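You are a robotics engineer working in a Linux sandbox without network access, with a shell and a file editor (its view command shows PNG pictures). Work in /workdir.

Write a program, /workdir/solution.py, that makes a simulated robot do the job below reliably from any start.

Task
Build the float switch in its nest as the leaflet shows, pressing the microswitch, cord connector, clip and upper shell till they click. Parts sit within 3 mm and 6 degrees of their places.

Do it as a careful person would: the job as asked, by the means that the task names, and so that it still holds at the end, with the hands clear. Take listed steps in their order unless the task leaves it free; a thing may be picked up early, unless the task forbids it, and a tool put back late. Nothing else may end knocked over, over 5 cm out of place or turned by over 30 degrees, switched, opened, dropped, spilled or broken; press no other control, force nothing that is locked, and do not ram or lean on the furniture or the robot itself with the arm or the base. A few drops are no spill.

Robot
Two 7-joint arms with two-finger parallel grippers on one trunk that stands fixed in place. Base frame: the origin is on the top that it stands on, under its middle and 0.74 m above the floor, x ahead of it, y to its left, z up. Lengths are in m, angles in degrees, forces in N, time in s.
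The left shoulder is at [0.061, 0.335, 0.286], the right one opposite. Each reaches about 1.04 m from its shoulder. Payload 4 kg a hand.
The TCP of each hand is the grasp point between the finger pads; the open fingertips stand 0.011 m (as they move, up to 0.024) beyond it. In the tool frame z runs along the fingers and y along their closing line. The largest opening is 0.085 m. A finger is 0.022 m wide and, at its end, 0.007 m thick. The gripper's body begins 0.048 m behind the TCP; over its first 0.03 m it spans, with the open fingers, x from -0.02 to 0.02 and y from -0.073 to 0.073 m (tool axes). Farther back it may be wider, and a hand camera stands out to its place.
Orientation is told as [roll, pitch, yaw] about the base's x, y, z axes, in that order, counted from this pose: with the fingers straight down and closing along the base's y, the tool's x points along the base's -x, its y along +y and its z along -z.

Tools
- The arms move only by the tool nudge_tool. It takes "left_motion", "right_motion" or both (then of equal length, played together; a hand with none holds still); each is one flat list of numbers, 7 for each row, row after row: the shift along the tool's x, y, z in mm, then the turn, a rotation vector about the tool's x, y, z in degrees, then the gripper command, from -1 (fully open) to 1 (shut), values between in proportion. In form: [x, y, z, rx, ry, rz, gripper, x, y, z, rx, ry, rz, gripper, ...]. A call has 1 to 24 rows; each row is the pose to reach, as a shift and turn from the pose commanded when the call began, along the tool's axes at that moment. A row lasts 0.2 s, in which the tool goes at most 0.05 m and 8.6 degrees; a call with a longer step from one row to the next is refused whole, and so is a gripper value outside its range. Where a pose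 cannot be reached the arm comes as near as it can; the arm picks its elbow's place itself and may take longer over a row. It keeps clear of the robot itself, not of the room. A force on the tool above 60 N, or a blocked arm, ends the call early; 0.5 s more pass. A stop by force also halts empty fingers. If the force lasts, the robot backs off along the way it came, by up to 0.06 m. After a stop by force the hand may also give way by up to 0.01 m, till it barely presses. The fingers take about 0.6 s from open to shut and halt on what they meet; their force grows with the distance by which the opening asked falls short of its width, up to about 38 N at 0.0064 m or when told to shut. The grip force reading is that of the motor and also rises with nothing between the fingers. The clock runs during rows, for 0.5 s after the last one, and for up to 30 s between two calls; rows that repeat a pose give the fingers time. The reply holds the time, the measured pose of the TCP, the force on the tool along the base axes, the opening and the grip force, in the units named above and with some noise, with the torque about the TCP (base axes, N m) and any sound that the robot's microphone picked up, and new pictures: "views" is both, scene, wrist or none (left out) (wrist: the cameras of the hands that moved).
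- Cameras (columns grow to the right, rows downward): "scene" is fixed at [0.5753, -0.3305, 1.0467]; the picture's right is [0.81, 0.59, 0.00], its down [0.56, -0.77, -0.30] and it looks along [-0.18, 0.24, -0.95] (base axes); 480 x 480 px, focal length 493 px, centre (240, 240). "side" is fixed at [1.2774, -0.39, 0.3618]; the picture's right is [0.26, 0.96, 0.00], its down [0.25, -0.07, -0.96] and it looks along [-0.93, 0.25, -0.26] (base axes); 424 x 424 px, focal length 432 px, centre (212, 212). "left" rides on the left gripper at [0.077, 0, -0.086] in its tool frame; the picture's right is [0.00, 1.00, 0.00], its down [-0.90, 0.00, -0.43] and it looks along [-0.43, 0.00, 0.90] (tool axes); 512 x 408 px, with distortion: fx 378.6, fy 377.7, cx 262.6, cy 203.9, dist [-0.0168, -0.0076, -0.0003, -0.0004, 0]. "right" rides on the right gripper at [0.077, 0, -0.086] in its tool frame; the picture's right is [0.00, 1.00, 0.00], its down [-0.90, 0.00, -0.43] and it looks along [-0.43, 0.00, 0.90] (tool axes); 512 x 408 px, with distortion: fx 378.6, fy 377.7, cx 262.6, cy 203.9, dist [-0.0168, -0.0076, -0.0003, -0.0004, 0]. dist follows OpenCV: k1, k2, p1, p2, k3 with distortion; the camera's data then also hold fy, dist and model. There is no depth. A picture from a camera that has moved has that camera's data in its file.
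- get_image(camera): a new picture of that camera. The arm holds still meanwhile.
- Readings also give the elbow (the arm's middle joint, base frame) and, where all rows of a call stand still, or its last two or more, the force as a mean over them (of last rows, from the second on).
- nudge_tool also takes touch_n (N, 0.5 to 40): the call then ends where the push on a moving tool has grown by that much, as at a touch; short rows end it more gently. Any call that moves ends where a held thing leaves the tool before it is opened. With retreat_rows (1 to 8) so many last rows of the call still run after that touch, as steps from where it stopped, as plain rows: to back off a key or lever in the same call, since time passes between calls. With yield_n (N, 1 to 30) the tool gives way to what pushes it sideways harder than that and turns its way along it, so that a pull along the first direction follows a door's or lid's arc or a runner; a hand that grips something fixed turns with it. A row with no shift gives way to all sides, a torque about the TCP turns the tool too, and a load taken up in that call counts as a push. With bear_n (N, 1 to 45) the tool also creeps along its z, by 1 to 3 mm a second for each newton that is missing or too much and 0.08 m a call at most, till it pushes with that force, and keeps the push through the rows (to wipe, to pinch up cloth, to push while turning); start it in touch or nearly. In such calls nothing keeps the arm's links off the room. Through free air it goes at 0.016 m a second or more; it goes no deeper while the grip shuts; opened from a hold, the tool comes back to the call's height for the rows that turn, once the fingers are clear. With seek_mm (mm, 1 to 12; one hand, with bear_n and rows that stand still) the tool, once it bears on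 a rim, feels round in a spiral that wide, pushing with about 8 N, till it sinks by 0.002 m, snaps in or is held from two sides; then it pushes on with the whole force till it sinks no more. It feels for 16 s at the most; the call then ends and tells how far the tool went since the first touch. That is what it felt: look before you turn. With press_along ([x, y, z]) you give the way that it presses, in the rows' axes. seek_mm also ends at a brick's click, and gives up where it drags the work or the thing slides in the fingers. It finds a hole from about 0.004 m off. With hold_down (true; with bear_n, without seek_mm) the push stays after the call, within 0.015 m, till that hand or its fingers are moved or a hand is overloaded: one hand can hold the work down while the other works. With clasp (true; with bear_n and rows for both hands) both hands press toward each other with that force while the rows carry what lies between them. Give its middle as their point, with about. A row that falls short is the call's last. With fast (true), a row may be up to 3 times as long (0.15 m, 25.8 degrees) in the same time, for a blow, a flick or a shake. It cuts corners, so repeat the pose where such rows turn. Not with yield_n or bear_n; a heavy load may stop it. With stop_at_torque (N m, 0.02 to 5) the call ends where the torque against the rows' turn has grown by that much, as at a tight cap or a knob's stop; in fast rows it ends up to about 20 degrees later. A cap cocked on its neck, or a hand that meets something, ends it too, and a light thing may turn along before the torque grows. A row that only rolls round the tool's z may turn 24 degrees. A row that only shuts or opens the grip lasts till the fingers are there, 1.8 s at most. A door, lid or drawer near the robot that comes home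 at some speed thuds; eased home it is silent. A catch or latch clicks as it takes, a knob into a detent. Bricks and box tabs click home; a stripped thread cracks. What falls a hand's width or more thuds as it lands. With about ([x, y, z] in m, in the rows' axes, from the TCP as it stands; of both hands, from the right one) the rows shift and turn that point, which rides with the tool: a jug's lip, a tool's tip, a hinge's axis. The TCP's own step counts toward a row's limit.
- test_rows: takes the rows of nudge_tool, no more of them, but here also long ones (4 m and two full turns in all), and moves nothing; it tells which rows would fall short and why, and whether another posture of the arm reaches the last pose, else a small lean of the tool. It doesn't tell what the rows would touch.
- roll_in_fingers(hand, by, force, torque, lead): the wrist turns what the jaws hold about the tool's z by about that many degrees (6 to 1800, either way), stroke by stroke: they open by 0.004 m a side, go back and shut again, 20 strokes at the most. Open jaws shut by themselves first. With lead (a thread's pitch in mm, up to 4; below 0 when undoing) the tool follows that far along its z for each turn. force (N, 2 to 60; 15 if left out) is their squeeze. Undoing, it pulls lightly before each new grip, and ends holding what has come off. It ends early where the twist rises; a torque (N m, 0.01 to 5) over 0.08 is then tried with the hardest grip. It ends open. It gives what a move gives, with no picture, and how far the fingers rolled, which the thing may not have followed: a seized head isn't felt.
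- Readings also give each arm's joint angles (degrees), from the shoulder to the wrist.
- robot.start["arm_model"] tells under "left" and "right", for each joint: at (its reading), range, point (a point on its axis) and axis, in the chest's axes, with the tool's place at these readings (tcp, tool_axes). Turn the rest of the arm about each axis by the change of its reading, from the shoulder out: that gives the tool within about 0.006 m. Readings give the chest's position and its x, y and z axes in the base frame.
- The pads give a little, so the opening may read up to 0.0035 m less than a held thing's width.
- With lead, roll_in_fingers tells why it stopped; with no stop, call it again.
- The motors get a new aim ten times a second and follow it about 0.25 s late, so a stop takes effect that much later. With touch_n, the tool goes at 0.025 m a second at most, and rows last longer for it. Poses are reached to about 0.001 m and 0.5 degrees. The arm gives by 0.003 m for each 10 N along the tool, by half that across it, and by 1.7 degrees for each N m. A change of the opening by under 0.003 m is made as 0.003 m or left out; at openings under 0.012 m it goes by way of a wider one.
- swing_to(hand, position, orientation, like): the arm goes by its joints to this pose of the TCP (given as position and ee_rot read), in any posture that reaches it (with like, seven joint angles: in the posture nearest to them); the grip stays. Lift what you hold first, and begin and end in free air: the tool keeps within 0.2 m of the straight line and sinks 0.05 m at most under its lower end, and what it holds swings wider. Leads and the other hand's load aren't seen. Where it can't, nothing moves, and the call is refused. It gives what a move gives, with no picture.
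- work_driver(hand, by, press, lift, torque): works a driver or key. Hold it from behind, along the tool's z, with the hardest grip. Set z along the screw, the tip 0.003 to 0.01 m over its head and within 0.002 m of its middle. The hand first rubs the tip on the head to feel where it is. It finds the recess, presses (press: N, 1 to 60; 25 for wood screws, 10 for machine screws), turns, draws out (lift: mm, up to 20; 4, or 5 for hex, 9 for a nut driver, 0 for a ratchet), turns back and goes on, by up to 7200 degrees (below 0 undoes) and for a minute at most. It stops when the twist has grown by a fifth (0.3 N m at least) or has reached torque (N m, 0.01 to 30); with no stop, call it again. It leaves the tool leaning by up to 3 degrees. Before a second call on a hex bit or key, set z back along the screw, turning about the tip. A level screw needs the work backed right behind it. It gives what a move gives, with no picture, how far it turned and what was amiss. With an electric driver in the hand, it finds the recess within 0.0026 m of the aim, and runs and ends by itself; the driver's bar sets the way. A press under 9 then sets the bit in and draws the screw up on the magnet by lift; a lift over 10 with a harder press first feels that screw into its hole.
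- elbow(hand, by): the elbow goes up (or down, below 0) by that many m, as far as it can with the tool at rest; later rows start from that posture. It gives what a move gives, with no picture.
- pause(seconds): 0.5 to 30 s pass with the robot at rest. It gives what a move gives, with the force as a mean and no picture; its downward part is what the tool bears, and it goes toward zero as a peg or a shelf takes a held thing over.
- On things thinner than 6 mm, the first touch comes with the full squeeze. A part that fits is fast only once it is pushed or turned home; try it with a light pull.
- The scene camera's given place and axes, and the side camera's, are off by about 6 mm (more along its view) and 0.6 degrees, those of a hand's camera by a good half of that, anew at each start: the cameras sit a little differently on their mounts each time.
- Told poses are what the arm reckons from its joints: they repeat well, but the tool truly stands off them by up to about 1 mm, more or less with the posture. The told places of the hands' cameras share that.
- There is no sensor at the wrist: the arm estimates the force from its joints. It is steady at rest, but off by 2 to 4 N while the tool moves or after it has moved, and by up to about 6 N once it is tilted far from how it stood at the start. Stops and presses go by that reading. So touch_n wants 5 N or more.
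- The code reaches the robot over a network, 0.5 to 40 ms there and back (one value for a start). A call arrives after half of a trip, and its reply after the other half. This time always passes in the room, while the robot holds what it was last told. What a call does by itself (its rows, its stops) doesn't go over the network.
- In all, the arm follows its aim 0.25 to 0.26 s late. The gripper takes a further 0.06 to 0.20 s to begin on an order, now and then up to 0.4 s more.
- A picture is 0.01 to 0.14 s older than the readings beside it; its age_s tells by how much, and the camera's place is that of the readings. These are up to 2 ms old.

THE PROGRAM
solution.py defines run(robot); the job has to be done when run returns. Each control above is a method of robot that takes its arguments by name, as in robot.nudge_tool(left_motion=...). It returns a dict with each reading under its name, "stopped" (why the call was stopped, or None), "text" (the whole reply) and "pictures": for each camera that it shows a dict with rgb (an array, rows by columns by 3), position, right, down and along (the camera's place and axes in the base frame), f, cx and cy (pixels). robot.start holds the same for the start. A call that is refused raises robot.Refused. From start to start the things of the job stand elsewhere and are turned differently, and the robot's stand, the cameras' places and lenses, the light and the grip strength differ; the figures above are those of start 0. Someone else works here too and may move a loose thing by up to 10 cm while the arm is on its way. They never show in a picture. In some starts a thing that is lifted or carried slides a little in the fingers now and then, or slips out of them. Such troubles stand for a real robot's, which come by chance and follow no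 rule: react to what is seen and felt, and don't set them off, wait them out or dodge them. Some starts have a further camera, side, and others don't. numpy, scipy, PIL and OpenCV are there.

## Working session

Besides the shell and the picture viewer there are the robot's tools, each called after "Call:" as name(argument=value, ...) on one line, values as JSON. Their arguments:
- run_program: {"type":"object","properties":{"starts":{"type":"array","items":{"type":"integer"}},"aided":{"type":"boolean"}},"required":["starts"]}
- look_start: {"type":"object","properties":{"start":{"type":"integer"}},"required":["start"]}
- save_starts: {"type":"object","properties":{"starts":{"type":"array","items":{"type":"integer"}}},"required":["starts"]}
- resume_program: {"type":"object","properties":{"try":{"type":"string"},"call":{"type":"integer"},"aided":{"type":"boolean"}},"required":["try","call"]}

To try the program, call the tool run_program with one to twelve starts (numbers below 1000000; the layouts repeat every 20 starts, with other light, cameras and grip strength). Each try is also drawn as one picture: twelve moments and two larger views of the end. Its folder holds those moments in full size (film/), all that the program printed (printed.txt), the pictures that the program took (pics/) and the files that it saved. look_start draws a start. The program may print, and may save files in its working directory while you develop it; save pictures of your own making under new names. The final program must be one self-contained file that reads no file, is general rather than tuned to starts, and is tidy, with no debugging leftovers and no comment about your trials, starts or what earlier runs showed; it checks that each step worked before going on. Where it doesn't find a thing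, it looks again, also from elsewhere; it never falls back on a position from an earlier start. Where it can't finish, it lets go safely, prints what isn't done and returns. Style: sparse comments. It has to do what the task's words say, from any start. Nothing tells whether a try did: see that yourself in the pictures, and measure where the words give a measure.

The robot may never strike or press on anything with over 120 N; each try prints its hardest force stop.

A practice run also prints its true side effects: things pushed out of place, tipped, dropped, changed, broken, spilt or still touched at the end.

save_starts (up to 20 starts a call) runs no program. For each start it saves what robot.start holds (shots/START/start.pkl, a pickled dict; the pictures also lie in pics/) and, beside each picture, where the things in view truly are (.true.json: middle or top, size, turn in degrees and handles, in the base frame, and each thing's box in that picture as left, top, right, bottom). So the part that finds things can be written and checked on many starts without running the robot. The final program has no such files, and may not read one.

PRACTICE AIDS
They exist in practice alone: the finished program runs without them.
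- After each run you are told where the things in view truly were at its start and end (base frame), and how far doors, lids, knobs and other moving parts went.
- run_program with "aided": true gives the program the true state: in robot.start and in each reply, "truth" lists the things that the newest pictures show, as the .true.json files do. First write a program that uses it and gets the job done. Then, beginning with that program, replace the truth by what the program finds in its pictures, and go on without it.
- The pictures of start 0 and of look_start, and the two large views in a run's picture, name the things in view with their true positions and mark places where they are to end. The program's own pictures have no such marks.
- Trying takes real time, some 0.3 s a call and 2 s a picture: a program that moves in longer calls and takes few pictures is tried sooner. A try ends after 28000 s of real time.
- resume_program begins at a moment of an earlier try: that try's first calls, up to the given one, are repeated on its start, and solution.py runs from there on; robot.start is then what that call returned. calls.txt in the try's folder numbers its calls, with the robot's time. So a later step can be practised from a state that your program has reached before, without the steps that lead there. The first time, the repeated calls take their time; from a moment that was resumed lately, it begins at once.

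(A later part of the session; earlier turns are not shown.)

```bash
cd /workdir; cat src/60_build.py; python3 tools/build.py; cat tools/rep.py
```

```text
# ---------------------------------------------------------------- handling

# The fingers come down a stand's z and close along its y. Lie is how the part is to be set down; None means fitted.
Grip = collections.namedtuple('Grip', 'pose stand width top height limit tilt lie')
Grasp = collections.namedtuple('Grasp', 'cost arm posture rest grip hold opening')
TILTS = sorted(itertools.product(range(-32, 33, 8), range(-18, 19, 6)), key=lambda t: abs(t[0]) + 2.5 * abs(t[1]))
SEATED = 0.0035
WIDEST = 0.07
BENT = 32  # an elbow angle that leaves some reach to spare
STEPS = 16


class Load:
    """A part in the fingers, with its pose in the tool; another pose has to fit proof times better to be believed."""

    def __init__(self, part, grip, pose):
        self.part, self.width, self.lie, self.pose, self.skew = part, grip.width, grip.lie, pose, np.eye(4)
        self.pads, self.picked = shift(z=tip_reach(grip.width) - 0.004), grip.pose
        self.slide, self.proof, self.landings = np.eye(4), 1.33, 0

    def measure(self, view, guesses, others=()):
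        """The pose as a picture alone has it, and the share of the edges found."""
        sigma = (2, 0.3, 2, 0.3, 0.1 if self.part.round else 5, 0.7)
        pads = view.tool @ self.pads
        T, share = best_of(fit([view], self.part.model, view.tool @ T, sigma, pads, others) for T in guesses)
        return inv(view.tool) @ T, share

    def follow(self, view, others):
        """Measures it again, with the skew of the first such measurement taken out; tells whether it has slid."""
        model, was = self.part.model, self.skew @ self.pose
        _, kept = fit([view], model, view.tool @ was, (0.1,) * 6, others=others, spreads=(1, 1))
        swung = [view.tool @ self.pads @ turn(y=a) @ inv(self.pads) @ was
                 for a in ([0] if self.part.round else range(-32, 33, 4))]
        hits = [inv(view.tool) @ T for _, T in ranked(matches(view, model, swung, 0.008, others, level=False))[:3]]
        sunk = [shift(z=z * MM) @ inv(slide) @ was for slide in (np.eye(4), self.slide) for z in range(-1, 4)]
        now, share = self.measure(view, sunk + [shift(y=(was - T)[1, 3]) @ T for T in hits], others)
        moved = np.percentile(np.abs(np.r_[0, Edges(view, model, view.tool @ was, 0).moved(view.tool @ now)]), 90)
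        note('in hand', pose_text(inv(was) @ now), 'kept', kept, 'free', share, 'px', moved, view.arm.width)  # dbg
        slid = share > max(self.proof * kept, 0.3) and moved > 1.2
        if slid:
            note('SLID', pose_text(inv(was) @ now), 'kept', kept, 'free', share, 'px', moved, truth_text(view.arm.cell, self.part))  # dbg
            self.pose, self.slide, self.proof = inv(self.skew) @ now, now @ inv(was), min(self.proof, 1.15)
        return slid


def stand_in(part, across, up):
    """A frame under a part's middle with y and z along two directions in it, and the part's width and height there."""
    R = frame(np.array([np.cross(across, up), across, up]).T)
    pts = apply(inv(R), part.model.vertices)
    low, high = pts.min(0), pts.max(0)
    return R @ shift(*(low + high)[:2] / 2, low[2]), *(high - low)[1:]


def grips(part, pose):
    """Groups of grips on a part, the best group first."""
    poses = [pose @ turn(z=spin) for spin in (part.turns if part.round else [0])]
    usual, sky = (shift(part.grip_x), part.width, part.model.high[2]), pose[2, :3]
    if on_bench(pose):
        yield [Grip(T, *usual, part.grip_z, part.grip_limit, (0, 0), None) for T in poses]
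    if lean(pose) < 45:
        for tilt in TILTS:
            yield [Grip(T, *usual, 0.004, part.grip_limit, tilt, np.eye(4)) for T in poses]
        ways = [] if part.round else [(axis, UP) for axis in np.eye(3)[:2]]
    else:
        axis = np.cross(sky, UP) if lean(pose) < 150 else np.cross(sky, [0, 1, 0] if part.radius < 0.035 else [1, 0, 0])
        ways = [(unit(axis), sky), (np.cross(unit(axis), sky), sky)]
        stand, width, top = stand_in(part, *ways[0])
        for by in (lean(pose) if lean(pose) < 100 else lean(pose) - 90) - np.array([0, 12, 24]):
            yield [Grip(pose, stand, width, top, 0.001, top / 2, (tilt, 0), inv(stand @ turn(y=by)))
                   for tilt in range(0, 61, 6) if abs(by - tilt) <= 60 and width < WIDEST]
    for tilt in TILTS:
        stands = [stand_in(part, *way) for way in ways]
        yield [Grip(pose, stand, width, top, 0.001, top - 0.003, tilt, inv(stand))
               for stand, width, top in stands if width < WIDEST]


class Builder:
    """Takes up the parts and fits them, one after the other."""

    def __init__(self, robot):
        self.cell, self.shunned = Cell(robot), []

    def holds(self, grip, relief):
        """The tool's poses in a grip's stand that keep the hand off everything else, with an opening and a cost."""
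        reach, stand = tip_reach(grip.width), grip.pose @ grip.stand
        for flip in (0, 180):
            # From over its narrow end, a shell hides the nest from the camera.
            blind = flip and grip.width > 0.05
            tip = turn(x=grip.tilt[1], y=grip.tilt[0]) @ turn(z=flip) @ DOWN
            for spare, along in ((0.016, 0), (0.008, 0), (0.008, -0.004), (0.008, 0.004)):
                hold = shift(along, 0, grip.height) @ tip @ shift(z=-reach)
                hand = np.vstack([finger_points(grip.width), finger_points(grip.width + spare), HAND_POINTS])
                hold = shift(z=max(0, 0.001 - relief.room(apply(stand @ hold, hand)))) @ hold
                pads = apply(hold, [(x, s * grip.width / 2, reach) for s in SIDES for x in (-0.006, 0.006)])
                if pads[:, 2].reshape(2, 2).min(1).max() <= grip.limit:
                    yield hold, grip.width + spare, 0.5 * (spare < 0.016) + 0.5 * (along != 0) + 3 * blind
                    break

    def grasps(self, part, group, relief):
        cell = self.cell
        for grip in group:
            for (hold, opening, cost), arm in itertools.product(self.holds(grip, relief), cell.arms):
                q, strain, rest = cell.reach(arm, self.column(grip.pose @ grip.stand @ hold), opening)
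                if q is None:
                    continue
                cost += strain + np.abs(q - arm.joints).max() / 200
                if grip.lie is None:
                    ends = self.deliveries(arm, part, inv(grip.stand @ hold), q)
                    cost += min((end[0] for end in ends), default=math.inf)
                else:
                    set_down = grip.lie @ grip.stand @ hold
                    tips, hand = (apply(set_down, pts)[:, 2].min() for pts in (finger_points(grip.width), HAND_POINTS))
                    cost += math.inf if hand < tips + 0.004 else abs(lean(set_down @ DOWN) - lean(hold @ DOWN)) / 30
                if cost < math.inf:
                    yield Grasp(cost, arm, q, rest, grip, hold, opening)

    def deliveries(self, arm, part, held, start):
        """Ways to bring a held part over its place: cost, posture, the other arm's rest, its pose in the tool."""
        for held in (held, held @ turn(z=180))[:len(part.turns)]:
            q, cost, rest = self.cell.reach(arm, self.column(self.cell.home(part) @ inv(held)), part.width + 0.01)
            if q is not None:
                yield cost + np.abs(q - start).max() / 200, q, rest, held

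    def column(self, T):
        """A pose of the tool with the one above it from which it is approached."""
        return [shift(z=max(self.cell.headroom() + 0.035 - T[2, 3], 0.03)) @ T, T]

    def choose_grasp(self, part):
        """The best grasp; after each miss, the next best."""
        relief = self.cell.relief(part)
        grasps = (grasp for group in grips(part, part.pose)
                  for grasp in sorted(self.grasps(part, group, relief), key=lambda grasp: grasp.cost))
        options = list(itertools.islice(grasps, part.misses + 1))
        if not options:
            part.lose(part.spot)
            raise Trouble(f'no hand can get at the {part.name}')
        return options[-1]

    def pick(self, part):
        """Lifts a part from where it was found; gives the arm."""
        cell = self.cell
        _, arm, posture, rest, grip, hold, opening = self.choose_grasp(part)
        note('grasp', grip.tilt, grip.lie is None, arm.side, 'width', grip.width, 'lie', None if grip.lie is None else lean(grip.lie))  # dbg
        part.pose = grip.pose
        cell.bring(arm, posture, rest)
        arm.open(opening)
        cell.track(arm.look(), part, 0.006)
        above = grip.top + 0.006 - apply(hold, finger_points(opening))[:, 2].min()
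        arm.approach(part.pose @ grip.stand @ shift(z=above) @ hold)
        cell.track(arm.look(), part, 0.003)
        free = arm.play([part.pose @ grip.stand @ hold], 0.002, touch_n=7)
        if free:
            arm.open(0)
        if not free or abs(arm.width - grip.width) > (0.0035 if grip.lie is None else 0.0075):
            arm.open(opening)
            part.lose(part.spot)
            part.misses += 1
            raise Trouble(f'the fingers did not close on the {part.name}')
        view = arm.look()
        middle = grip.stand @ shift(z=grip.top / 2)
        centred = inv(view.tool) @ part.pose @ middle
        centred[1, 3] = 0
        sigma = (1, 0.5, 0.2, 0.5 + abs(grip.tilt[1]) / 2, 0.5, 0.1 if part.round else 3)
        T, _ = fit([view], part.model, view.tool @ centred @ inv(middle), sigma, view.tool @ centred, cell.covers())
        load = arm.load = Load(part, grip._replace(width=arm.width), inv(view.tool) @ T)
        load.skew = load.measure(view, [load.pose], cell.covers())[0] @ inv(load.pose)
        note('gripped', pose_text(T), _, 'width', arm.width, 'in hand', pose_text(grip.stand @ hold @ load.pose))  # dbg
        part.pose, part.spot, part.loose = None, None, part.press is not None
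        arm.rise_clear()
        part.astray, part.misses = False, part.misses * (grip.lie is None)
        self.watch(arm)
        return arm

    def watch(self, arm):
        """Looks whether a part that is to be fitted has slid in the fingers."""
        if arm.load.lie is None:
            arm.load.follow(arm.look(), self.cell.covers())

    def free_places(self, part, relief):
        """Spots of clear bench round the nest."""
        cell = self.cell
        for chart in cell.charts:
            odd, seen = chart.band(chart.odd, 0, part.radius + 0.02)
            for spot in chart.pts[::12, ::12][((odd[..., 0] < 0.01) & (seen > 0.98))[::12, ::12]] * [1, 1, 0]:
                around = level(np.vstack([circle(*spot[:2], r) for r in np.linspace(0.01, part.radius + 0.025, 5)]), 0)
                if (np.linalg.norm(spot - cell.nest[:3, 3]) < 0.3 and not relief.under(around).any()
                        and all(np.linalg.norm(spot - used) > berth for used, berth in self.shunned)):
                    yield spot

    def resting_place(self, arm):
        """A pose on the bench from which the held part can be taken well, and the way there."""
        cell, load, part = self.cell, arm.load, arm.load.part
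        relief = cell.relief(part)
        lies = [part.model.resting(T) for T in (np.eye(4) if load.lie is None else load.lie, load.picked)]
        spots = sorted(self.free_places(part, relief),
                       key=lambda p: np.linalg.norm(p - arm.pose[:3, 3]) + np.linalg.norm(p - cell.nest[:3, 3]) / 2)
        for lie, limit, spot, yaw in itertools.product(lies, (1.5, 4, math.inf), spots[:120], (0, 180, 90, 270)):
            pose = shift(*spot) @ turn(z=heading(cell.nest) + yaw) @ lie
            q, cost, rest = cell.reach(arm, self.column(pose @ inv(load.pose)), load.width + 0.01)
            if cost < limit and relief.room(apply(pose @ inv(load.pose), HAND_POINTS)) > 0:
                grasps = self.grasps(part, next(grips(part, pose)), relief)
                if limit > 4 or any(grasp.cost + cost < limit + 1 and grasp.posture[3] > BENT for grasp in grasps):
                    return pose, q, rest
        raise Trouble(f'no room for the {part.name}')

    def set_down(self, arm):
        """Puts the held part on the bench."""
        cell, load, part = self.cell, arm.load, arm.load.part
        pose, q, rest = self.resting_place(arm)
        note('set down at', pose_text(pose))  # dbg
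        spot = apply(pose, part.model.middle) * [1, 1, 0]
        cell.bring(arm, q, rest)
        self.watch(arm)
        self.shunned.append((spot, 0.06))
        load.landings += 1
        tips = max(0, -apply(pose @ inv(load.pose), finger_points(load.width))[:, 2].min())
        arm.approach(shift(z=tips + 0.012) @ pose @ inv(load.pose))
        self.watch(arm)
        arm.feel(*(shift(z=z) @ pose @ inv(load.pose) for z in (tips + 0.006, -0.002)))
        early = (arm.pose @ load.pose - pose)[2, 3] > tips + 0.005
        if early and load.landings < 2:
            raise Trouble(f'something lies under the {part.name}')
        self.shunned[-1] = spot, 0.015
        arm.open(load.width + 0.012)
        part.spot, part.top, part.astray = spot, pose[:3, 2], early or load.lie is not None

    def proud(self, part, pose):
        """How far the highest corner of a part's foot stands above its place."""
        (x0, y0, _), (x1, y1, _) = part.model.low, part.model.high
        return apply(pose, level(oblong(x0, x1, y0, y1) * 0.9, 0))[:, 2].max() - self.cell.home(part)[2, 3]

    def insert(self, arm):
        """Lowers the held part into its place and lets go of it there."""
        cell, load, part = self.cell, arm.load, arm.load.part
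        options = list(self.deliveries(arm, part, load.pose, arm.joints))
        if not options:
            raise Trouble(f'the {part.name} is held the wrong way for the nest')
        _, q, rest, load.pose = min(options, key=lambda option: option[0])
        cell.bring(arm, q, rest)
        above = cell.top() + 0.003 - cell.home(part)[2, 3]
        depth = 0.0075 if part.round else -0.002 if part.press is None else -0.0005
        for dx, dy in ((0, 0), (0, 0), (0.7, 0), (-0.7, 0), (0, 0.7), (0, -0.7), (1.4, 0), (-1.4, 0)):
            for look in range(4):
                view = arm.look()
                slid = load.follow(view, cell.covers())
                cell.update(view)
                goal = cell.home(part) @ shift(dx * MM, dy * MM)
                note('hover error', pose_text(inv(goal) @ view.tool @ load.pose))  # dbg
                arm.approach(goal @ shift(part.entry, 0, above) @ inv(load.pose))
                if look and not slid:
                    break
            way, clicks = [(part.entry, 0.005), (0, 0.0025)] * bool(part.entry) + [(0, depth)], cell.clicks
            arm.feel(*(goal @ shift(x, 0, z) @ inv(load.pose) for x, z in way))
            self.watch(arm)
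            proud = self.proud(part, arm.pose @ load.pose)
            note('down', pose_text(inv(goal) @ arm.pose @ load.pose), arm.read('contact_force'), 'proud', proud / MM)  # dbg
            part.loose &= cell.clicks == clicks
            if proud < SEATED + max(depth, 0) or cell.clicks > clicks:
                break
            load.proof = 1.1
            arm.rise(above - proud + 0.005)
        else:
            part.misses += 1
            raise Trouble(f'the {part.name} does not go in')
        arm.open(load.width + 0.007)
        part.pose = cell.home(part)
        cell.built.append(part)
        arm.rise(0.035)
        self.inspect(arm.look(), part)

    def sits(self, view, part):
        cell = self.cell
        cell.update(view)
        T, share = fit([view], part.model, part.pose, (1.5, 1.5, 1.5, 2, 2, 2), others=cell.covers(part))
        note('built', part.name, pose_text(inv(cell.home(part)) @ T), share, truth_text(cell, part))  # dbg
        return (share > (0.3 if part.round else 0.42) and cell.in_place(part, T)
                and not backward(view, part, T, share, cell.covers(part)))

    def look_into(self, part, after=None):
        return self.cell.look_at(part.pose[:3, 3], self.cell.top() + 0.04, after)

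    def inspect(self, view, part):
        """Checks that a part sits in its place, if need be from a second side."""
        if not self.sits(view, part) and not self.sits(self.look_into(part, after=view), part):
            self.cell.built.remove(part)
            part.lose(part.pose[:3, 3])
            raise Trouble(f'the {part.name} does not sit in its place')

    def press(self, arm, part):
        """Pushes a part down with the shut fingertips, harder and harder, till it clicks."""
        cell, clicks = self.cell, self.cell.clicks
        arm.open(0)
        tool = upright(arm.pose @ DOWN) @ DOWN
        tool[:3, 3] = apply(part.pose, part.press) + tip_reach(0) * UP
        # The arm gives outward under load. The slant cancels that and keeps the loose parts from being jerked about.
        way = -UP - 0.35 * unit(np.r_[tool[:2, 3] - arm.chain.foot, 0]) - 0.1 * cell.nest[:3, 0]
        arm.approach(shift(*-0.007 * way) @ tool)
        idle = arm.read('contact_force')[2]
        with contextlib.suppress(Trouble):
            arm.feel(shift(*0.004 * way) @ tool)
            note('press touch', pose_text(inv(tool) @ arm.pose), arm.read('contact_force'))  # dbg
            for depth in np.arange(0.01, 0.05, 0.003):
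                if cell.clicks > clicks or arm.read('contact_force')[2] - idle > 50:
                    break
                arm.play([shift(*depth * way) @ tool], 0.003)
                note('push', depth, arm.read('contact_force'), pose_text(inv(tool) @ arm.pose))  # dbg
        part.loose = cell.clicks == clicks
        arm.play([shift(*-0.004 * way) @ tool], 0.005)
        arm.rise(0.03)
        arm.open(0.06)
        if part.loose:
            self.take_out(arm, part)

    def take_out(self, arm, part):
        """Puts a part that does not click back on the bench; one that could be upside down is taken to be so."""
        self.inspect(arm.look(), part)
        self.cell.built.remove(part)
        part.spot, part.astray = part.pose[:3, 3] * [1, 1, 0], True
        if part.flip is not None:
            part.pose = part.pose @ part.flip
        note('TROUBLE no click', part.name)  # dbg
        self.set_down(self.pick(part))

    def clear_away(self, arm):
        """Sets down a part that has been in the nest, and checks the loose part that it may have moved there."""
        self.set_down(arm)
        for part in self.cell.built[-1:]:
            if part.press is None:
                self.inspect(self.look_into(part), part)

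    def step(self, part):
        """Takes a part one step toward being fitted, from whatever state things are in."""
        cell = self.cell
        holder = next((arm for arm in cell.arms if arm.load), None)
        if holder:
            self.clear_away(holder)
        elif part in cell.built:
            view = self.look_into(part)
            self.inspect(view, part)
            self.press(view.arm, part)
        else:
            cell.find(part)
            if cell.in_place(part, part.pose):
                part.pose, part.astray = cell.home(part), False
                cell.built.append(part)
                return
            in_nest = np.linalg.norm(part.spot - cell.nest[:3, 3]) < 0.06
            arm = self.pick(part)
            if arm.load.lie is None:
                self.insert(arm)
                if part.loose:
                    self.press(arm, part)
            elif in_nest:
                self.clear_away(arm)
            else:
                self.set_down(arm)

    def undone(self):
        return [part for part in self.cell.parts if part.loose or part not in self.cell.built]

    def attempt(self, action, *arguments):
        try:
            action(*arguments)
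            return True
        except (Trouble, ValueError, self.cell.robot.Refused) as trouble:
            note('TROUBLE', repr(trouble), self.cell.last['time'], len(self.cell.robot.log))  # dbg
            print(f'Trouble: {trouble}')
            return False

    def let_go(self, arm):
        """Lowers what the hand holds till it touches, and opens."""
        arm.feel(shift(z=0.01 - arm.pose[2, 3]) @ arm.aim)
        arm.open(arm.load.width + 0.012)

    def withdraw(self):
        for arm in self.cell.arms:
            if arm.load and not self.attempt(self.set_down, arm) and arm.load:
                self.attempt(self.let_go, arm)
        for arm in sorted(self.cell.arms, key=lambda arm: arm.pose[2, 3]):
            self.attempt(arm.park)

    def build(self):
        if self.attempt(self.cell.survey) or self.attempt(self.cell.survey):
            while self.undone() and (part := self.undone()[0]).steps < STEPS:
                note('=====', part.name, self.cell.last['time'], len(self.cell.robot.log))  # dbg
                part.steps += 1
                self.attempt(self.step, part)

    def run(self):
        try:
            self.build()
        finally:
            self.withdraw()
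        if self.undone():
            print('Not done:', ', '.join(part.name for part in self.undone()))
        else:
            print('The float switch is built.')
            note('ALL DONE')  # dbg


def run(robot):
    Builder(robot).run()


1948 lines
import sys,glob,re
# rep.py first last : one block per run with the unusual lines
a=int(sys.argv[1]); b=int(sys.argv[2]) if len(sys.argv)>2 else a
for d in sorted(glob.glob('/workdir/runs/*')):
    n=int(d.split('/')[-1].split('_')[0])
    if not a<=n<=b: continue
    try: L=open(d+'/notes.txt').read().splitlines()+[l for l in open(d+'/printed.txt').read().splitlines() if not l.startswith(('TROUBLE','ALL','END'))]
    except Exception: continue
    if '>>>>> LIVE' in L: L=L[L.index('>>>>> LIVE'):]
    snaps=sum('heard: snap' in l for l in L)
    print('##',d.split('/')[-1],'DONE' if any('ALL DONE' in l for l in L) else 'NOT DONE','snaps',snaps,[l for l in L if l.startswith('END')][-1:] )
    part=''; last=''; k=0
    for l in L:
        if re.search(r'\] (hardest press.*|stops so far: \d+)$',l) and 'stopped' not in l: continue
        if l.startswith('====='): part=l[6:].rsplit(' ',2)[0]
        odd=l.startswith(('TROUBLE','SLID','Traceback','set down','NOTE','astray ','   rivals')) or 'Error' in l or (l.startswith('   [') and 'as much as was asked' not in l and 'heard: snap' not in l)
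        m=re.search(r'proud (\S+)',l)
        if m and float(m[1])>(8.6 if 'ball' in part and 'steel' in part else 2.3): odd=True
        if l.startswith('grasp') and not l.startswith('grasp (0, 0) True'): odd=True
        if 'astray took' in l: odd=False
        if odd and k<int(sys.argv[3]) if len(sys.argv)>3 else odd and k<25: print('   ',part,':',l.strip()[:170]); k+=1
```

Call:
run_program(starts=[105,98,103,104,106,107,108,109,110,111,112,113])

```text
start 105: the program ran to its end; ended at 489 s after 292 calls; force stops 0; side effects: none; picture: runs/041_start105/film.png
truly, at the start (base frame, m): lower shell middle [0.007, -0.187, 0.009], turned 12.0 degrees; ball cage middle [0.406, -0.356, 0.008], turned 54.0 degrees; striker middle [0.128, -0.214, 0.01], turned 89.0 degrees; steel ball middle [0.228, -0.368, 0.01], turned -153.0 degrees; microswitch middle [0.268, -0.092, 0.005], turned -126.0 degrees; cord connector middle [0.501, -0.311, 0.008], turned 19.0 degrees; cage clip middle [0.365, -0.154, 0.008], turned 108.0 degrees; upper shell middle [0.296, -0.534, 0.014], turned 110.0 degrees; leaflet middle [0.544, -0.04, 0.133], turned -53.0 degrees
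truly, at the end (base frame, m): lower shell middle [0.284, -0.284, 0.017], turned -45.0 degrees; ball cage middle [0.272, -0.272, 0.02], turned -45.0 degrees; striker middle [0.287, -0.287, 0.025], turned -45.0 degrees; steel ball middle [0.269, -0.269, 0.024], turned -158.0 degrees; microswitch middle [0.3, -0.3, 0.023], turned -45.0 degrees; cord connector middle [0.325, -0.325, 0.022], turned -45.0 degrees; cage clip middle [0.272, -0.272, 0.032], turned 135.0 degrees; upper shell middle [0.284, -0.284, 0.032], turned -45.0 degrees
The float switch is built.
END sim time 488.9 calls 292 real 428

start 98: the program ran to its end; ended at 357 s after 235 calls; force stops 0; side effects: none; picture: runs/041_start98/film.png
truly, at the start (base frame, m): lower shell middle [0.419, 0.093, 0.009], turned -31.0 degrees; ball cage middle [0.41, -0.292, 0.008], turned 68.0 degrees; striker middle [0.361, 0.008, 0.01], turned -75.0 degrees; steel ball middle [0.172, -0.244, 0.01], turned 32.0 degrees; microswitch middle [0.243, 0.118, 0.005], turned -42.0 degrees; cord connector middle [0.301, 0.018, 0.008], turned 66.0 degrees; cage clip middle [0.201, 0.056, 0.008], turned 124.0 degrees; upper shell middle [0.314, -0.427, 0.014], turned 11.0 degrees; leaflet middle [0.652, -0.093, 0.133], turned -84.0 degrees
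truly, at the end (base frame, m): lower shell middle [0.3, -0.152, 0.017], turned -90.0 degrees; ball cage middle [0.3, -0.134, 0.02], turned -90.0 degrees; striker middle [0.3, -0.156, 0.025], turned -90.0 degrees; steel ball middle [0.3, -0.133, 0.024], turned 162.0 degrees; microswitch middle [0.3, -0.174, 0.023], turned -90.0 degrees; cord connector middle [0.299, -0.21, 0.022], turned -90.0 degrees; cage clip middle [0.3, -0.134, 0.032], turned 90.0 degrees; upper shell middle [0.3, -0.152, 0.032], turned -90.0 degrees
The float switch is built.
END sim time 356.6 calls 235 real 332

start 103: the program ran to its end; ended at 399 s after 258 calls; force stops 0; side effects: none; picture: runs/041_start103/film.png
truly, at the start (base frame, m): lower shell middle [0.366, -0.175, 0.009], turned -130.0 degrees; ball cage middle [0.321, -0.013, 0.008], turned -74.0 degrees; striker middle [0.319, 0.103, 0.01], turned -34.0 degrees; steel ball middle [0.739, 0.13, 0.01], turned -36.0 degrees; microswitch middle [0.38, -0.06, 0.005], turned 35.0 degrees; cord connector middle [0.524, -0.183, 0.008], turned 55.0 degrees; cage clip middle [0.537, 0.112, 0.008], turned 80.0 degrees; upper shell middle [0.639, 0.064, 0.014], turned 91.0 degrees; leaflet middle [0.592, 0.299, 0.133], turned -4.0 degrees
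truly, at the end (base frame, m): lower shell middle [0.502, -0.05, 0.017], turned 0.0 degrees; ball cage middle [0.485, -0.051, 0.02], turned 0.0 degrees; striker middle [0.507, -0.05, 0.025], turned 2.0 degrees; steel ball middle [0.483, -0.051, 0.024], turned -38.0 degrees; microswitch middle [0.524, -0.05, 0.023], turned 0.0 degrees; cord connector middle [0.56, -0.049, 0.022], turned 0.0 degrees; cage clip middle [0.485, -0.051, 0.032], turned 0.0 degrees; upper shell middle [0.502, -0.05, 0.032], turned 1.0 degrees
Trouble: the ball cage is not as it was seen
The float switch is built.
END sim time 399.1 calls 258 real 355

start 104: the program ran to its end; ended at 374 s after 242 calls; force stops 0; side effects: none; picture: runs/041_start104/film.png
truly, at the start (base frame, m): lower shell middle [0.324, -0.122, 0.009], turned -131.0 degrees; ball cage middle [0.33, 0.086, 0.008], turned 59.0 degrees; striker middle [0.371, -0.033, 0.01], turned -122.0 degrees; steel ball middle [0.641, -0.205, 0.01], turned -66.0 degrees; microswitch middle [0.496, -0.166, 0.005], turned 162.0 degrees; cord connector middle [0.553, -0.14, 0.008], turned 41.0 degrees; cage clip middle [0.668, 0.073, 0.008], turned 80.0 degrees; upper shell middle [0.414, 0.084, 0.014], turned -93.0 degrees; leaflet middle [0.404, 0.276, 0.133], turned -6.0 degrees
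truly, at the end (base frame, m): lower shell middle [0.502, -0.05, 0.017], turned 0.0 degrees; ball cage middle [0.484, -0.05, 0.02], turned 0.0 degrees; striker middle [0.506, -0.05, 0.025], turned 0.0 degrees; steel ball middle [0.481, -0.05, 0.024], turned -26.0 degrees; microswitch middle [0.524, -0.05, 0.023], turned 0.0 degrees; cord connector middle [0.56, -0.05, 0.022], turned 0.0 degrees; cage clip middle [0.484, -0.05, 0.032], turned 0.0 degrees; upper shell middle [0.502, -0.05, 0.032], turned 0.0 degrees
The float switch is built.
END sim time 374.5 calls 242 real 348

start 106: the program ran to its end; ended at 448 s after 270 calls; force stops 0; side effects: none; picture: runs/041_start106/film.png
truly, at the start (base frame, m): lower shell middle [0.236, 0.009, 0.009], turned -178.0 degrees; ball cage middle [0.338, -0.026, 0.008], turned -172.0 degrees; striker middle [0.258, -0.158, 0.01], turned -166.0 degrees; steel ball middle [0.606, 0.062, 0.01], turned -115.0 degrees; microswitch middle [0.328, 0.138, 0.005], turned 106.0 degrees; cord connector middle [0.605, -0.143, 0.008], turned -152.0 degrees; cage clip middle [0.399, -0.219, 0.008], turned 163.0 degrees; upper shell middle [0.809, -0.122, 0.014], turned -49.0 degrees; leaflet middle [0.594, 0.275, 0.133], turned 19.0 degrees
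truly, at the end (base frame, m): lower shell middle [0.502, -0.05, 0.017], turned 0.0 degrees; ball cage middle [0.485, -0.05, 0.02], turned 0.0 degrees; striker middle [0.505, -0.05, 0.025], turned 1.0 degrees; steel ball middle [0.481, -0.05, 0.024], turned -114.0 degrees; microswitch middle [0.524, -0.05, 0.023], turned 0.0 degrees; cord connector middle [0.56, -0.05, 0.022], turned 0.0 degrees; cage clip middle [0.485, -0.05, 0.032], turned -180.0 degrees; upper shell middle [0.502, -0.05, 0.032], turned 0.0 degrees
The float switch is built.
END sim time 447.7 calls 270 real 392

start 107: the program ran to its end; ended at 402 s after 258 calls; force stops 0; side effects: none; picture: runs/041_start107/film.png
truly, at the start (base frame, m): lower shell middle [0.163, 0.049, 0.009], turned 22.0 degrees; ball cage middle [0.17, -0.044, 0.008], turned 35.0 degrees; striker middle [0.189, -0.11, 0.01], turned 60.0 degrees; steel ball middle [0.422, 0.036, 0.01], turned 54.0 degrees; microswitch middle [0.099, 0.134, 0.005], turned -166.0 degrees; cord connector middle [0.385, -0.237, 0.008], turned -70.0 degrees; cage clip middle [0.121, -0.172, 0.008], turned 24.0 degrees; upper shell middle [0.435, -0.084, 0.014], turned -114.0 degrees; leaflet middle [0.639, -0.073, 0.133], turned -87.0 degrees
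truly, at the end (base frame, m): lower shell middle [0.3, -0.052, 0.017], turned -90.0 degrees; ball cage middle [0.3, -0.034, 0.02], turned -90.0 degrees; striker middle [0.3, -0.056, 0.025], turned -90.0 degrees; steel ball middle [0.299, -0.031, 0.024], turned 65.0 degrees; microswitch middle [0.3, -0.074, 0.023], turned -90.0 degrees; cord connector middle [0.3, -0.11, 0.022], turned -90.0 degrees; cage clip middle [0.3, -0.034, 0.032], turned 90.0 degrees; upper shell middle [0.3, -0.052, 0.032], turned -90.0 degrees
The float switch is built.
END sim time 402.4 calls 258 real 371

start 108: the program ran to its end; ended at 1012 s after 376 calls; force stops 0; side effects: none; picture: runs/041_start108/film.png
truly, at the start (base frame, m): lower shell middle [0.147, -0.121, 0.009], turned -99.0 degrees; ball cage middle [0.419, 0.028, 0.008], turned 77.0 degrees; striker middle [0.272, -0.134, 0.01], turned 108.0 degrees; steel ball middle [0.472, -0.055, 0.01], turned -112.0 degrees; microswitch middle [0.081, -0.164, 0.005], turned -112.0 degrees; cord connector middle [0.31, 0.033, 0.008], turned 69.0 degrees; cage clip middle [0.508, 0.067, 0.008], turned 62.0 degrees; upper shell middle [0.406, -0.206, 0.014], turned -16.0 degrees; leaflet middle [0.42, 0.278, 0.133], turned 11.0 degrees
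truly, at the end (base frame, m): lower shell middle [0.302, -0.05, 0.017], turned 0.0 degrees; ball cage middle [0.247, 0.017, 0.008], turned -3.0 degrees; striker middle [0.272, -0.134, 0.01], turned 108.0 degrees; steel ball middle [0.472, -0.055, 0.01], turned -112.0 degrees; microswitch middle [0.325, -0.05, 0.023], turned 0.0 degrees; cord connector middle [0.36, -0.05, 0.022], turned 1.0 degrees; cage clip middle [0.508, 0.067, 0.008], turned 62.0 degrees; upper shell middle [0.316, -0.225, 0.014], turned -16.0 degrees
Trouble: the cord connector slipped out of the fingers
Trouble: stopped in row 3 (right hand): the held thing left the tool; the commanded pose is now the measured one
Trouble: the cord connector is nowhere to be seen
Trouble: the ball cage slipped out of the fingers
Trouble: the ball cage is not as it was seen
Trouble: the ball cage is not as it was seen
Trouble: the ball cage is not as it was seen
Trouble: the ball cage is not as it was seen
Trouble: the ball cage is not as it was seen
Trouble: the ball cage slipped out of the fingers
Trouble: no free way for the left arm
Trouble: no free way for the left arm
Trouble: no free way for the left arm
Trouble: no free way for the left arm
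Trouble: no free way for the left arm
Trouble: no free way for the left arm
Trouble: no free way for the left arm
Trouble: no free way for the left arm
Trouble: no free way for the left arm
Not done: ball cage, striker, steel ball, clip, upper shell
END sim time 1012.4 calls 376 real 1029

start 109: the program ran to its end; ended at 450 s after 273 calls; force stops 0; side effects: none; picture: runs/041_start109/film.png
truly, at the start (base frame, m): lower shell middle [0.504, -0.241, 0.009], turned 126.0 degrees; ball cage middle [0.555, 0.078, 0.008], turned -6.0 degrees; striker middle [0.375, -0.085, 0.01], turned -69.0 degrees; steel ball middle [0.677, 0.06, 0.01], turned 129.0 degrees; microswitch middle [0.31, -0.132, 0.005], turned 109.0 degrees; cord connector middle [0.44, 0.091, 0.008], turned -137.0 degrees; cage clip middle [0.348, 0.07, 0.008], turned -179.0 degrees; upper shell middle [0.745, -0.131, 0.014], turned -144.0 degrees; leaflet middle [0.419, 0.281, 0.133], turned -3.0 degrees
truly, at the end (base frame, m): lower shell middle [0.502, -0.05, 0.017], turned 0.0 degrees; ball cage middle [0.484, -0.05, 0.02], turned 0.0 degrees; striker middle [0.506, -0.05, 0.025], turned 0.0 degrees; steel ball middle [0.481, -0.05, 0.024], turned 69.0 degrees; microswitch middle [0.524, -0.05, 0.023], turned 1.0 degrees; cord connector middle [0.56, -0.05, 0.022], turned 0.0 degrees; cage clip middle [0.484, -0.05, 0.032], turned -180.0 degrees; upper shell middle [0.502, -0.05, 0.032], turned 1.0 degrees
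Trouble: the microswitch is not as it was seen
The float switch is built.
END sim time 450.4 calls 273 real 392

start 110: the program ran to its end; ended at 389 s after 253 calls; force stops 0; side effects: none; picture: runs/041_start110/film.png
truly, at the start (base frame, m): lower shell middle [0.419, -0.272, 0.009], turned 52.0 degrees; ball cage middle [0.341, -0.119, 0.008], turned -131.0 degrees; striker middle [0.573, -0.243, 0.01], turned -49.0 degrees; steel ball middle [0.362, -0.034, 0.01], turned 143.0 degrees; microswitch middle [0.347, 0.017, 0.005], turned -108.0 degrees; cord connector middle [0.508, 0.103, 0.008], turned -127.0 degrees; cage clip middle [0.571, 0.132, 0.008], turned -149.0 degrees; upper shell middle [0.646, 0.026, 0.014], turned -164.0 degrees; leaflet middle [0.495, 0.281, 0.133], turned 2.0 degrees
truly, at the end (base frame, m): lower shell middle [0.452, -0.05, 0.017], turned 0.0 degrees; ball cage middle [0.435, -0.05, 0.02], turned 0.0 degrees; striker middle [0.456, -0.049, 0.025], turned 0.0 degrees; steel ball middle [0.43, -0.05, 0.024], turned 124.0 degrees; microswitch middle [0.475, -0.05, 0.023], turned 0.0 degrees; cord connector middle [0.51, -0.05, 0.022], turned 0.0 degrees; cage clip middle [0.435, -0.05, 0.032], turned -180.0 degrees; upper shell middle [0.452, -0.05, 0.032], turned 0.0 degrees
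Trouble: the cord connector is not as it was seen
The float switch is built.
END sim time 389.2 calls 253 real 350

start 111: the program ran to its end; ended at 395 s after 259 calls; force stops 0; side effects: none; picture: runs/041_start111/film.png
truly, at the start (base frame, m): lower shell middle [0.148, -0.037, 0.009], turned 17.0 degrees; ball cage middle [0.41, -0.188, 0.008], turned -98.0 degrees; striker middle [0.365, 0.165, 0.01], turned -84.0 degrees; steel ball middle [0.426, 0.037, 0.01], turned -87.0 degrees; microswitch middle [0.488, 0.064, 0.005], turned -58.0 degrees; cord connector middle [0.64, -0.213, 0.008], turned 23.0 degrees; cage clip middle [0.298, -0.176, 0.008], turned 52.0 degrees; upper shell middle [0.638, -0.002, 0.014], turned 47.0 degrees; leaflet middle [0.393, 0.312, 0.133], turned -6.0 degrees
truly, at the end (base frame, m): lower shell middle [0.402, -0.05, 0.017], turned 0.0 degrees; ball cage middle [0.384, -0.05, 0.02], turned 0.0 degrees; striker middle [0.406, -0.05, 0.025], turned 0.0 degrees; steel ball middle [0.382, -0.05, 0.024], turned -87.0 degrees; microswitch middle [0.424, -0.05, 0.023], turned 0.0 degrees; cord connector middle [0.46, -0.05, 0.022], turned 0.0 degrees; cage clip middle [0.384, -0.05, 0.032], turned 0.0 degrees; upper shell middle [0.402, -0.05, 0.032], turned 0.0 degrees
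The float switch is built.
END sim time 395.4 calls 259 real 366

start 112: the program ran to its end; ended at 395 s after 243 calls; force stops 0; side effects: none; picture: runs/041_start112/film.png
truly, at the start (base frame, m): lower shell middle [0.138, -0.203, 0.009], turned -117.0 degrees; ball cage middle [0.449, -0.228, 0.008], turned -19.0 degrees; striker middle [0.379, 0.117, 0.01], turned -3.0 degrees; steel ball middle [0.262, -0.474, 0.01], turned 11.0 degrees; microswitch middle [0.317, 0.034, 0.005], turned 127.0 degrees; cord connector middle [0.345, -0.281, 0.008], turned 117.0 degrees; cage clip middle [0.213, 0.026, 0.008], turned 60.0 degrees; upper shell middle [0.416, -0.097, 0.014], turned 70.0 degrees; leaflet middle [0.653, -0.168, 0.133], turned -72.0 degrees
truly, at the end (base frame, m): lower shell middle [0.3, -0.153, 0.017], turned -90.0 degrees; ball cage middle [0.299, -0.136, 0.02], turned -90.0 degrees; striker middle [0.3, -0.158, 0.025], turned -90.0 degrees; steel ball middle [0.3, -0.132, 0.024], turned 101.0 degrees; microswitch middle [0.3, -0.175, 0.023], turned -90.0 degrees; cord connector middle [0.3, -0.211, 0.022], turned -90.0 degrees; cage clip middle [0.299, -0.136, 0.032], turned 90.0 degrees; upper shell middle [0.3, -0.153, 0.032], turned -90.0 degrees
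The float switch is built.
END sim time 394.8 calls 243 real 362

start 113: the program ran to its end; ended at 431 s after 278 calls; force stops 0; side effects: none; picture: runs/041_start113/film.png
truly, at the start (base frame, m): lower shell middle [0.205, -0.054, 0.009], turned 39.0 degrees; ball cage middle [0.423, -0.169, 0.008], turned 173.0 degrees; striker middle [0.498, 0.039, 0.01], turned 77.0 degrees; steel ball middle [0.535, -0.177, 0.01], turned 5.0 degrees; microswitch middle [0.43, 0.088, 0.005], turned 129.0 degrees; cord connector middle [0.308, -0.059, 0.008], turned 164.0 degrees; cage clip middle [0.623, 0.032, 0.008], turned -50.0 degrees; upper shell middle [0.322, -0.212, 0.014], turned 157.0 degrees; leaflet middle [0.468, 0.313, 0.133], turned 8.0 degrees
truly, at the end (base frame, m): lower shell middle [0.452, -0.05, 0.017], turned 0.0 degrees; ball cage middle [0.435, -0.05, 0.02], turned 0.0 degrees; striker middle [0.457, -0.05, 0.025], turned 0.0 degrees; steel ball middle [0.433, -0.051, 0.024], turned -35.0 degrees; microswitch middle [0.474, -0.05, 0.023], turned 1.0 degrees; cord connector middle [0.51, -0.05, 0.022], turned 0.0 degrees; cage clip middle [0.435, -0.05, 0.032], turned 0.0 degrees; upper shell middle [0.452, -0.05, 0.032], turned 0.0 degrees
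Trouble: the microswitch is not as it was seen
Trouble: the ball cage slipped out of the fingers
The float switch is built.
END sim time 431.0 calls 278 real 397
```

```bash
cd /workdir; python3 tools/rep.py 41 41 14; grep -n "=====" runs/041_start108/notes.txt
```

```text
## 041_start103 DONE snaps 4 ['END sim time 399.1 calls 258 real 355']
    cord connector : SLID (0.4 -0.0 -1.6 | 0.0 -0.4 -0.2) kept 0.461 free 0.785 px 2.243
    ball cage : TROUBLE Trouble('the ball cage is not as it was seen') 179.1 120
    steel ball : SLID (-1.1 -0.1 0.2 | -0.0 0.0 0.0) kept 0.314 free 0.454 px 2.887
    steel ball : SLID (-1.0 0.1 -2.6 | -0.0 0.0 0.0) kept 0.336 free 0.434 px 2.706
    upper shell : SLID (1.5 -0.1 -0.4 | -0.0 0.4 -0.2) kept 0.329 free 0.821 px 4.211
## 041_start104 DONE snaps 4 ['END sim time 374.5 calls 242 real 348']
    cord connector : SLID (1.2 -0.0 -3.3 | 0.0 -3.3 0.2) kept 0.29 free 0.777 px 8.582
    upper shell : down (0.2 0.5 2.5 | 0.2 -0.1 0.2) [-0.2 -1.9  6.2] proud 2.615
## 041_start105 DONE snaps 4 ['END sim time 488.9 calls 292 real 428']
    ball cage : grasp (0, 0) False right width 0.027 lie 0.0
    ball cage : set down at (422.0 -252.0 0.0 | 0.0 0.0 -45.2)
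    ball cage : astray ball cage score 14.316 share 0.532 [ 421.2 -251.7    6.8] yaw -45.378 lean 0.009
    upper shell : grasp (0, 0) False right width 0.057 lie 0.0
    upper shell : set down at (446.3 -252.3 0.0 | 0.0 0.0 -45.0)
    upper shell : astray upper shell score 16.382 share 0.782 [ 446.5 -251.7   13.5] yaw -45.813 lean 0.038
## 041_start106 DONE snaps 4 ['END sim time 447.7 calls 270 real 392']
    microswitch : SLID (-0.2 -0.1 -1.2 | -0.0 -2.7 -0.2) kept 0.565 free 0.759 px 1.2
    upper shell : grasp (0, 12) False right width 0.057 lie 0.0
    upper shell : set down at (710.4 -32.8 0.0 | 0.0 0.0 0.1)
    upper shell : astray upper shell score 20.184 share 0.938 [710.7 -32.4  13.5] yaw 0.062 lean 0.01
    upper shell : SLID (0.2 0.1 1.7 | 0.0 -3.8 0.4) kept 0.547 free 0.893 px 2.101
    upper shell : down (0.3 0.9 5.6 | 0.1 -4.2 0.4) [-1.6  0.2  9. ] proud 9.172
## 041_start107 DONE snaps 4 ['END sim time 402.4 calls 258 real 371']
    lower shell : grasp (8, 0) False left width 0.052 lie 0.0
    lower shell : set down at (231.4 143.2 0.0 | 0.0 0.0 -90.0)
    lower shell : astray lower shell score 32.166 share 0.812 [231.1 143.6   8.4] yaw -89.764 lean 0.013
    microswitch : SLID (0.3 -0.0 -0.2 | 0.0 -2.8 -0.1) kept 0.557 free 0.749 px 1.465
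    upper shell : SLID (1.0 0.3 -0.6 | -0.0 1.0 0.8) kept 0.291 free 0.892 px 2.96
    upper shell : down (0.8 0.2 2.1 | -0.1 -0.3 0.2) [-0.1  0.6  2.1] proud 2.442
## 041_start108 NOT DONE snaps 2 ['END sim time 1012.4 calls 376 real 1029']
    cord connector : TROUBLE Trouble('the cord connector slipped out of the fingers') 165.0 98
    cord connector : [nudge_tool t=165.9] stopped in row 3 (right hand): the held thing left the tool; the commanded pose is now the measured one
    cord connector : TROUBLE Trouble('stopped in row 3 (right hand): the held thing left the tool; the commanded pose is now the measured one') 165.9 99
    cord connector : astray cord connector score 3.983 share 0.248 [417.8  15.3  17.9] yaw 123.266 lean 116.662
    cord connector : astray cord connector score 2.06 share 0.166 [431.5 -90.6  14.7] yaw -103.141 lean 90.002
    cord connector : astray cord connector score 3.454 share 0.224 [418.1  17.2  15.6] yaw 45.399 lean 56.215
    cord connector : astray cord connector score 4.325 share 0.266 [416.1  12.7  19.7] yaw -5.584 lean 97.836
    cord connector : astray cord connector score 3.369 share 0.259 [447.  -87.5  14.6] yaw 77.119 lean 89.995
    cord connector : astray cord connector score 3.623 share 0.229 [416.8  14.2  18.8] yaw 10.135 lean 63.194
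    cord connector : astray cord connector score 3.055 share 0.214 [424.6  42.2  12.5] yaw 165.926 lean 88.782
    cord connector : astray cord connector score 3.972 share 0.244 [425.   36.2  24.8] yaw -38.875 lean 71.777
    cord connector : astray cord connector score 3.789 share 0.247 [413.8  13.1  15.5] yaw 24.814 lean 117.102
    cord connector : TROUBLE Trouble('the cord connector is nowhere to be seen') 455.9 180
    cord connector : astray cord connector score 6.81 share 0.42 [359.6 -50.7  23.4] yaw 1.874 lean 11.578
## 041_start109 DONE snaps 4 ['END sim time 450.4 calls 273 real 392']
    microswitch : TROUBLE Trouble('the microswitch is not as it was seen') 88.1 54
    upper shell : grasp (8, 0) False right width 0.057 lie 0.0
    upper shell : set down at (686.4 -33.5 0.0 | 0.0 0.0 0.1)
    upper shell : astray upper shell score 18.454 share 0.87 [686.7 -33.7  14.5] yaw -0.302 lean 0.012
## 041_start110 DONE snaps 4 ['END sim time 389.2 calls 253 real 350']
    cord connector : TROUBLE Trouble('the cord connector is not as it was seen') 119.6 83
    cord connector : SLID (0.1 -0.1 -1.7 | 0.0 -0.5 -0.0) kept 0.327 free 0.744 px 3.342
## 041_start111 DONE snaps 4 ['END sim time 395.4 calls 259 real 366']
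    lower shell : grasp (16, 0) False left width 0.052 lie 0.0
    lower shell : set down at (206.5 -119.0 0.0 | 0.0 0.0 -0.1)
    lower shell : astray lower shell score 27.008 share 0.694 [ 205.6 -119.6    9.3] yaw -0.19 lean 0.015
    upper shell : SLID (1.2 0.0 -1.0 | 0.0 1.2 0.3) kept 0.35 free 0.787 px 3.423
    upper shell : SLID (-0.7 0.1 -0.0 | 0.0 0.3 0.1) kept 0.56 free 0.807 px 1.506
## 041_start112 DONE snaps 4 ['END sim time 394.8 calls 243 real 362']
    upper shell : SLID (1.6 -0.1 -1.6 | -0.0 3.3 -0.4) kept 0.367 free 0.804 px 6.402
    upper shell : down (2.5 -0.4 15.7 | -0.0 3.1 -0.3) [-0.6 -1.   2.1] proud 18.317
## 041_start113 DONE snaps 4 ['END sim time 431.0 calls 278 real 397']
    microswitch : TROUBLE Trouble('the microswitch is not as it was seen') 77.3 54
    cord connector : SLID (0.0 -0.1 -1.1 | 0.0 -0.0 0.0) kept 0.343 free 0.742 px 2.339
    ball cage : [swing_to t=204.3] stopped (left hand): the held thing left the tool; the commanded pose is now the measured one
    ball cage : NOTE resync (3.8 -84.0 -0.4 | 0.2 0.1 -121.3)
    ball cage : TROUBLE Trouble('the ball cage slipped out of the fingers') 204.3 136
    ball cage : astray ball cage score 19.65 share 0.646 [ 453.1 -131.8    8.1] yaw 44.844 lean 0.037
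    striker : SLID (-0.2 -0.0 -0.3 | 0.0 2.2 0.0) kept 0.516 free 0.718 px 1.626
    steel ball : SLID (-1.8 -0.0 0.3 | 0.0 -0.0 0.0) kept 0.234 free 0.492 px 4.973
    steel ball : SLID (-0.3 0.1 -2.4 | -0.0 0.0 0.0) kept 0.282 free 0.465 px 3.541
    upper shell : SLID (0.4 -0.0 0.9 | 0.0 -3.1 -0.2) kept 0.629 free 0.906 px 1.438
    upper shell : down (0.7 -0.2 6.0 | 0.1 -3.4 -0.4) [1.2 0.5 3.4] proud 8.902
## 041_start98 DONE snaps 4 ['END sim time 356.6 calls 235 real 332']
    striker : SLID (-0.4 -0.0 0.2 | 0.0 1.9 -0.2) kept 0.548 free 0.791 px 1.512
    steel ball : SLID (-0.8 0.0 -0.4 | -0.0 -0.0 0.0) kept 0.241 free 0.327 px 1.376
    steel ball : SLID (-0.5 0.1 0.2 | -0.0 -0.0 -0.0) kept 0.272 free 0.406 px 1.622
    steel ball : SLID (2.0 -0.1 1.1 | 0.0 0.0 0.0) kept 0.31 free 0.453 px 3.065
16:===== lower shell 23.6 15
39:===== microswitch 78.0 46
62:===== cord connector 132.8 79
77:===== cord connector 165.0 98
80:===== cord connector 165.9 99
109:===== cord connector 455.9 180
120:===== cord connector 520.8 198
149:===== ball cage 592.4 233
164:===== ball cage 619.2 251
172:===== ball cage 652.5 262
180:===== ball cage 691.6 273
187:===== ball cage 717.1 281
194:===== ball cage 750.1 289
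201:===== ball cage 780.0 297
213:===== ball cage 898.1 339
223:===== ball cage 931.2 354
233:===== ball cage 957.5 369
236:===== ball cage 957.5 369
239:===== ball cage 957.5 369
242:===== ball cage 957.5 369
245:===== ball cage 957.5 369
248:===== ball cage 957.5 369
251:===== ball cage 957.5 369
```

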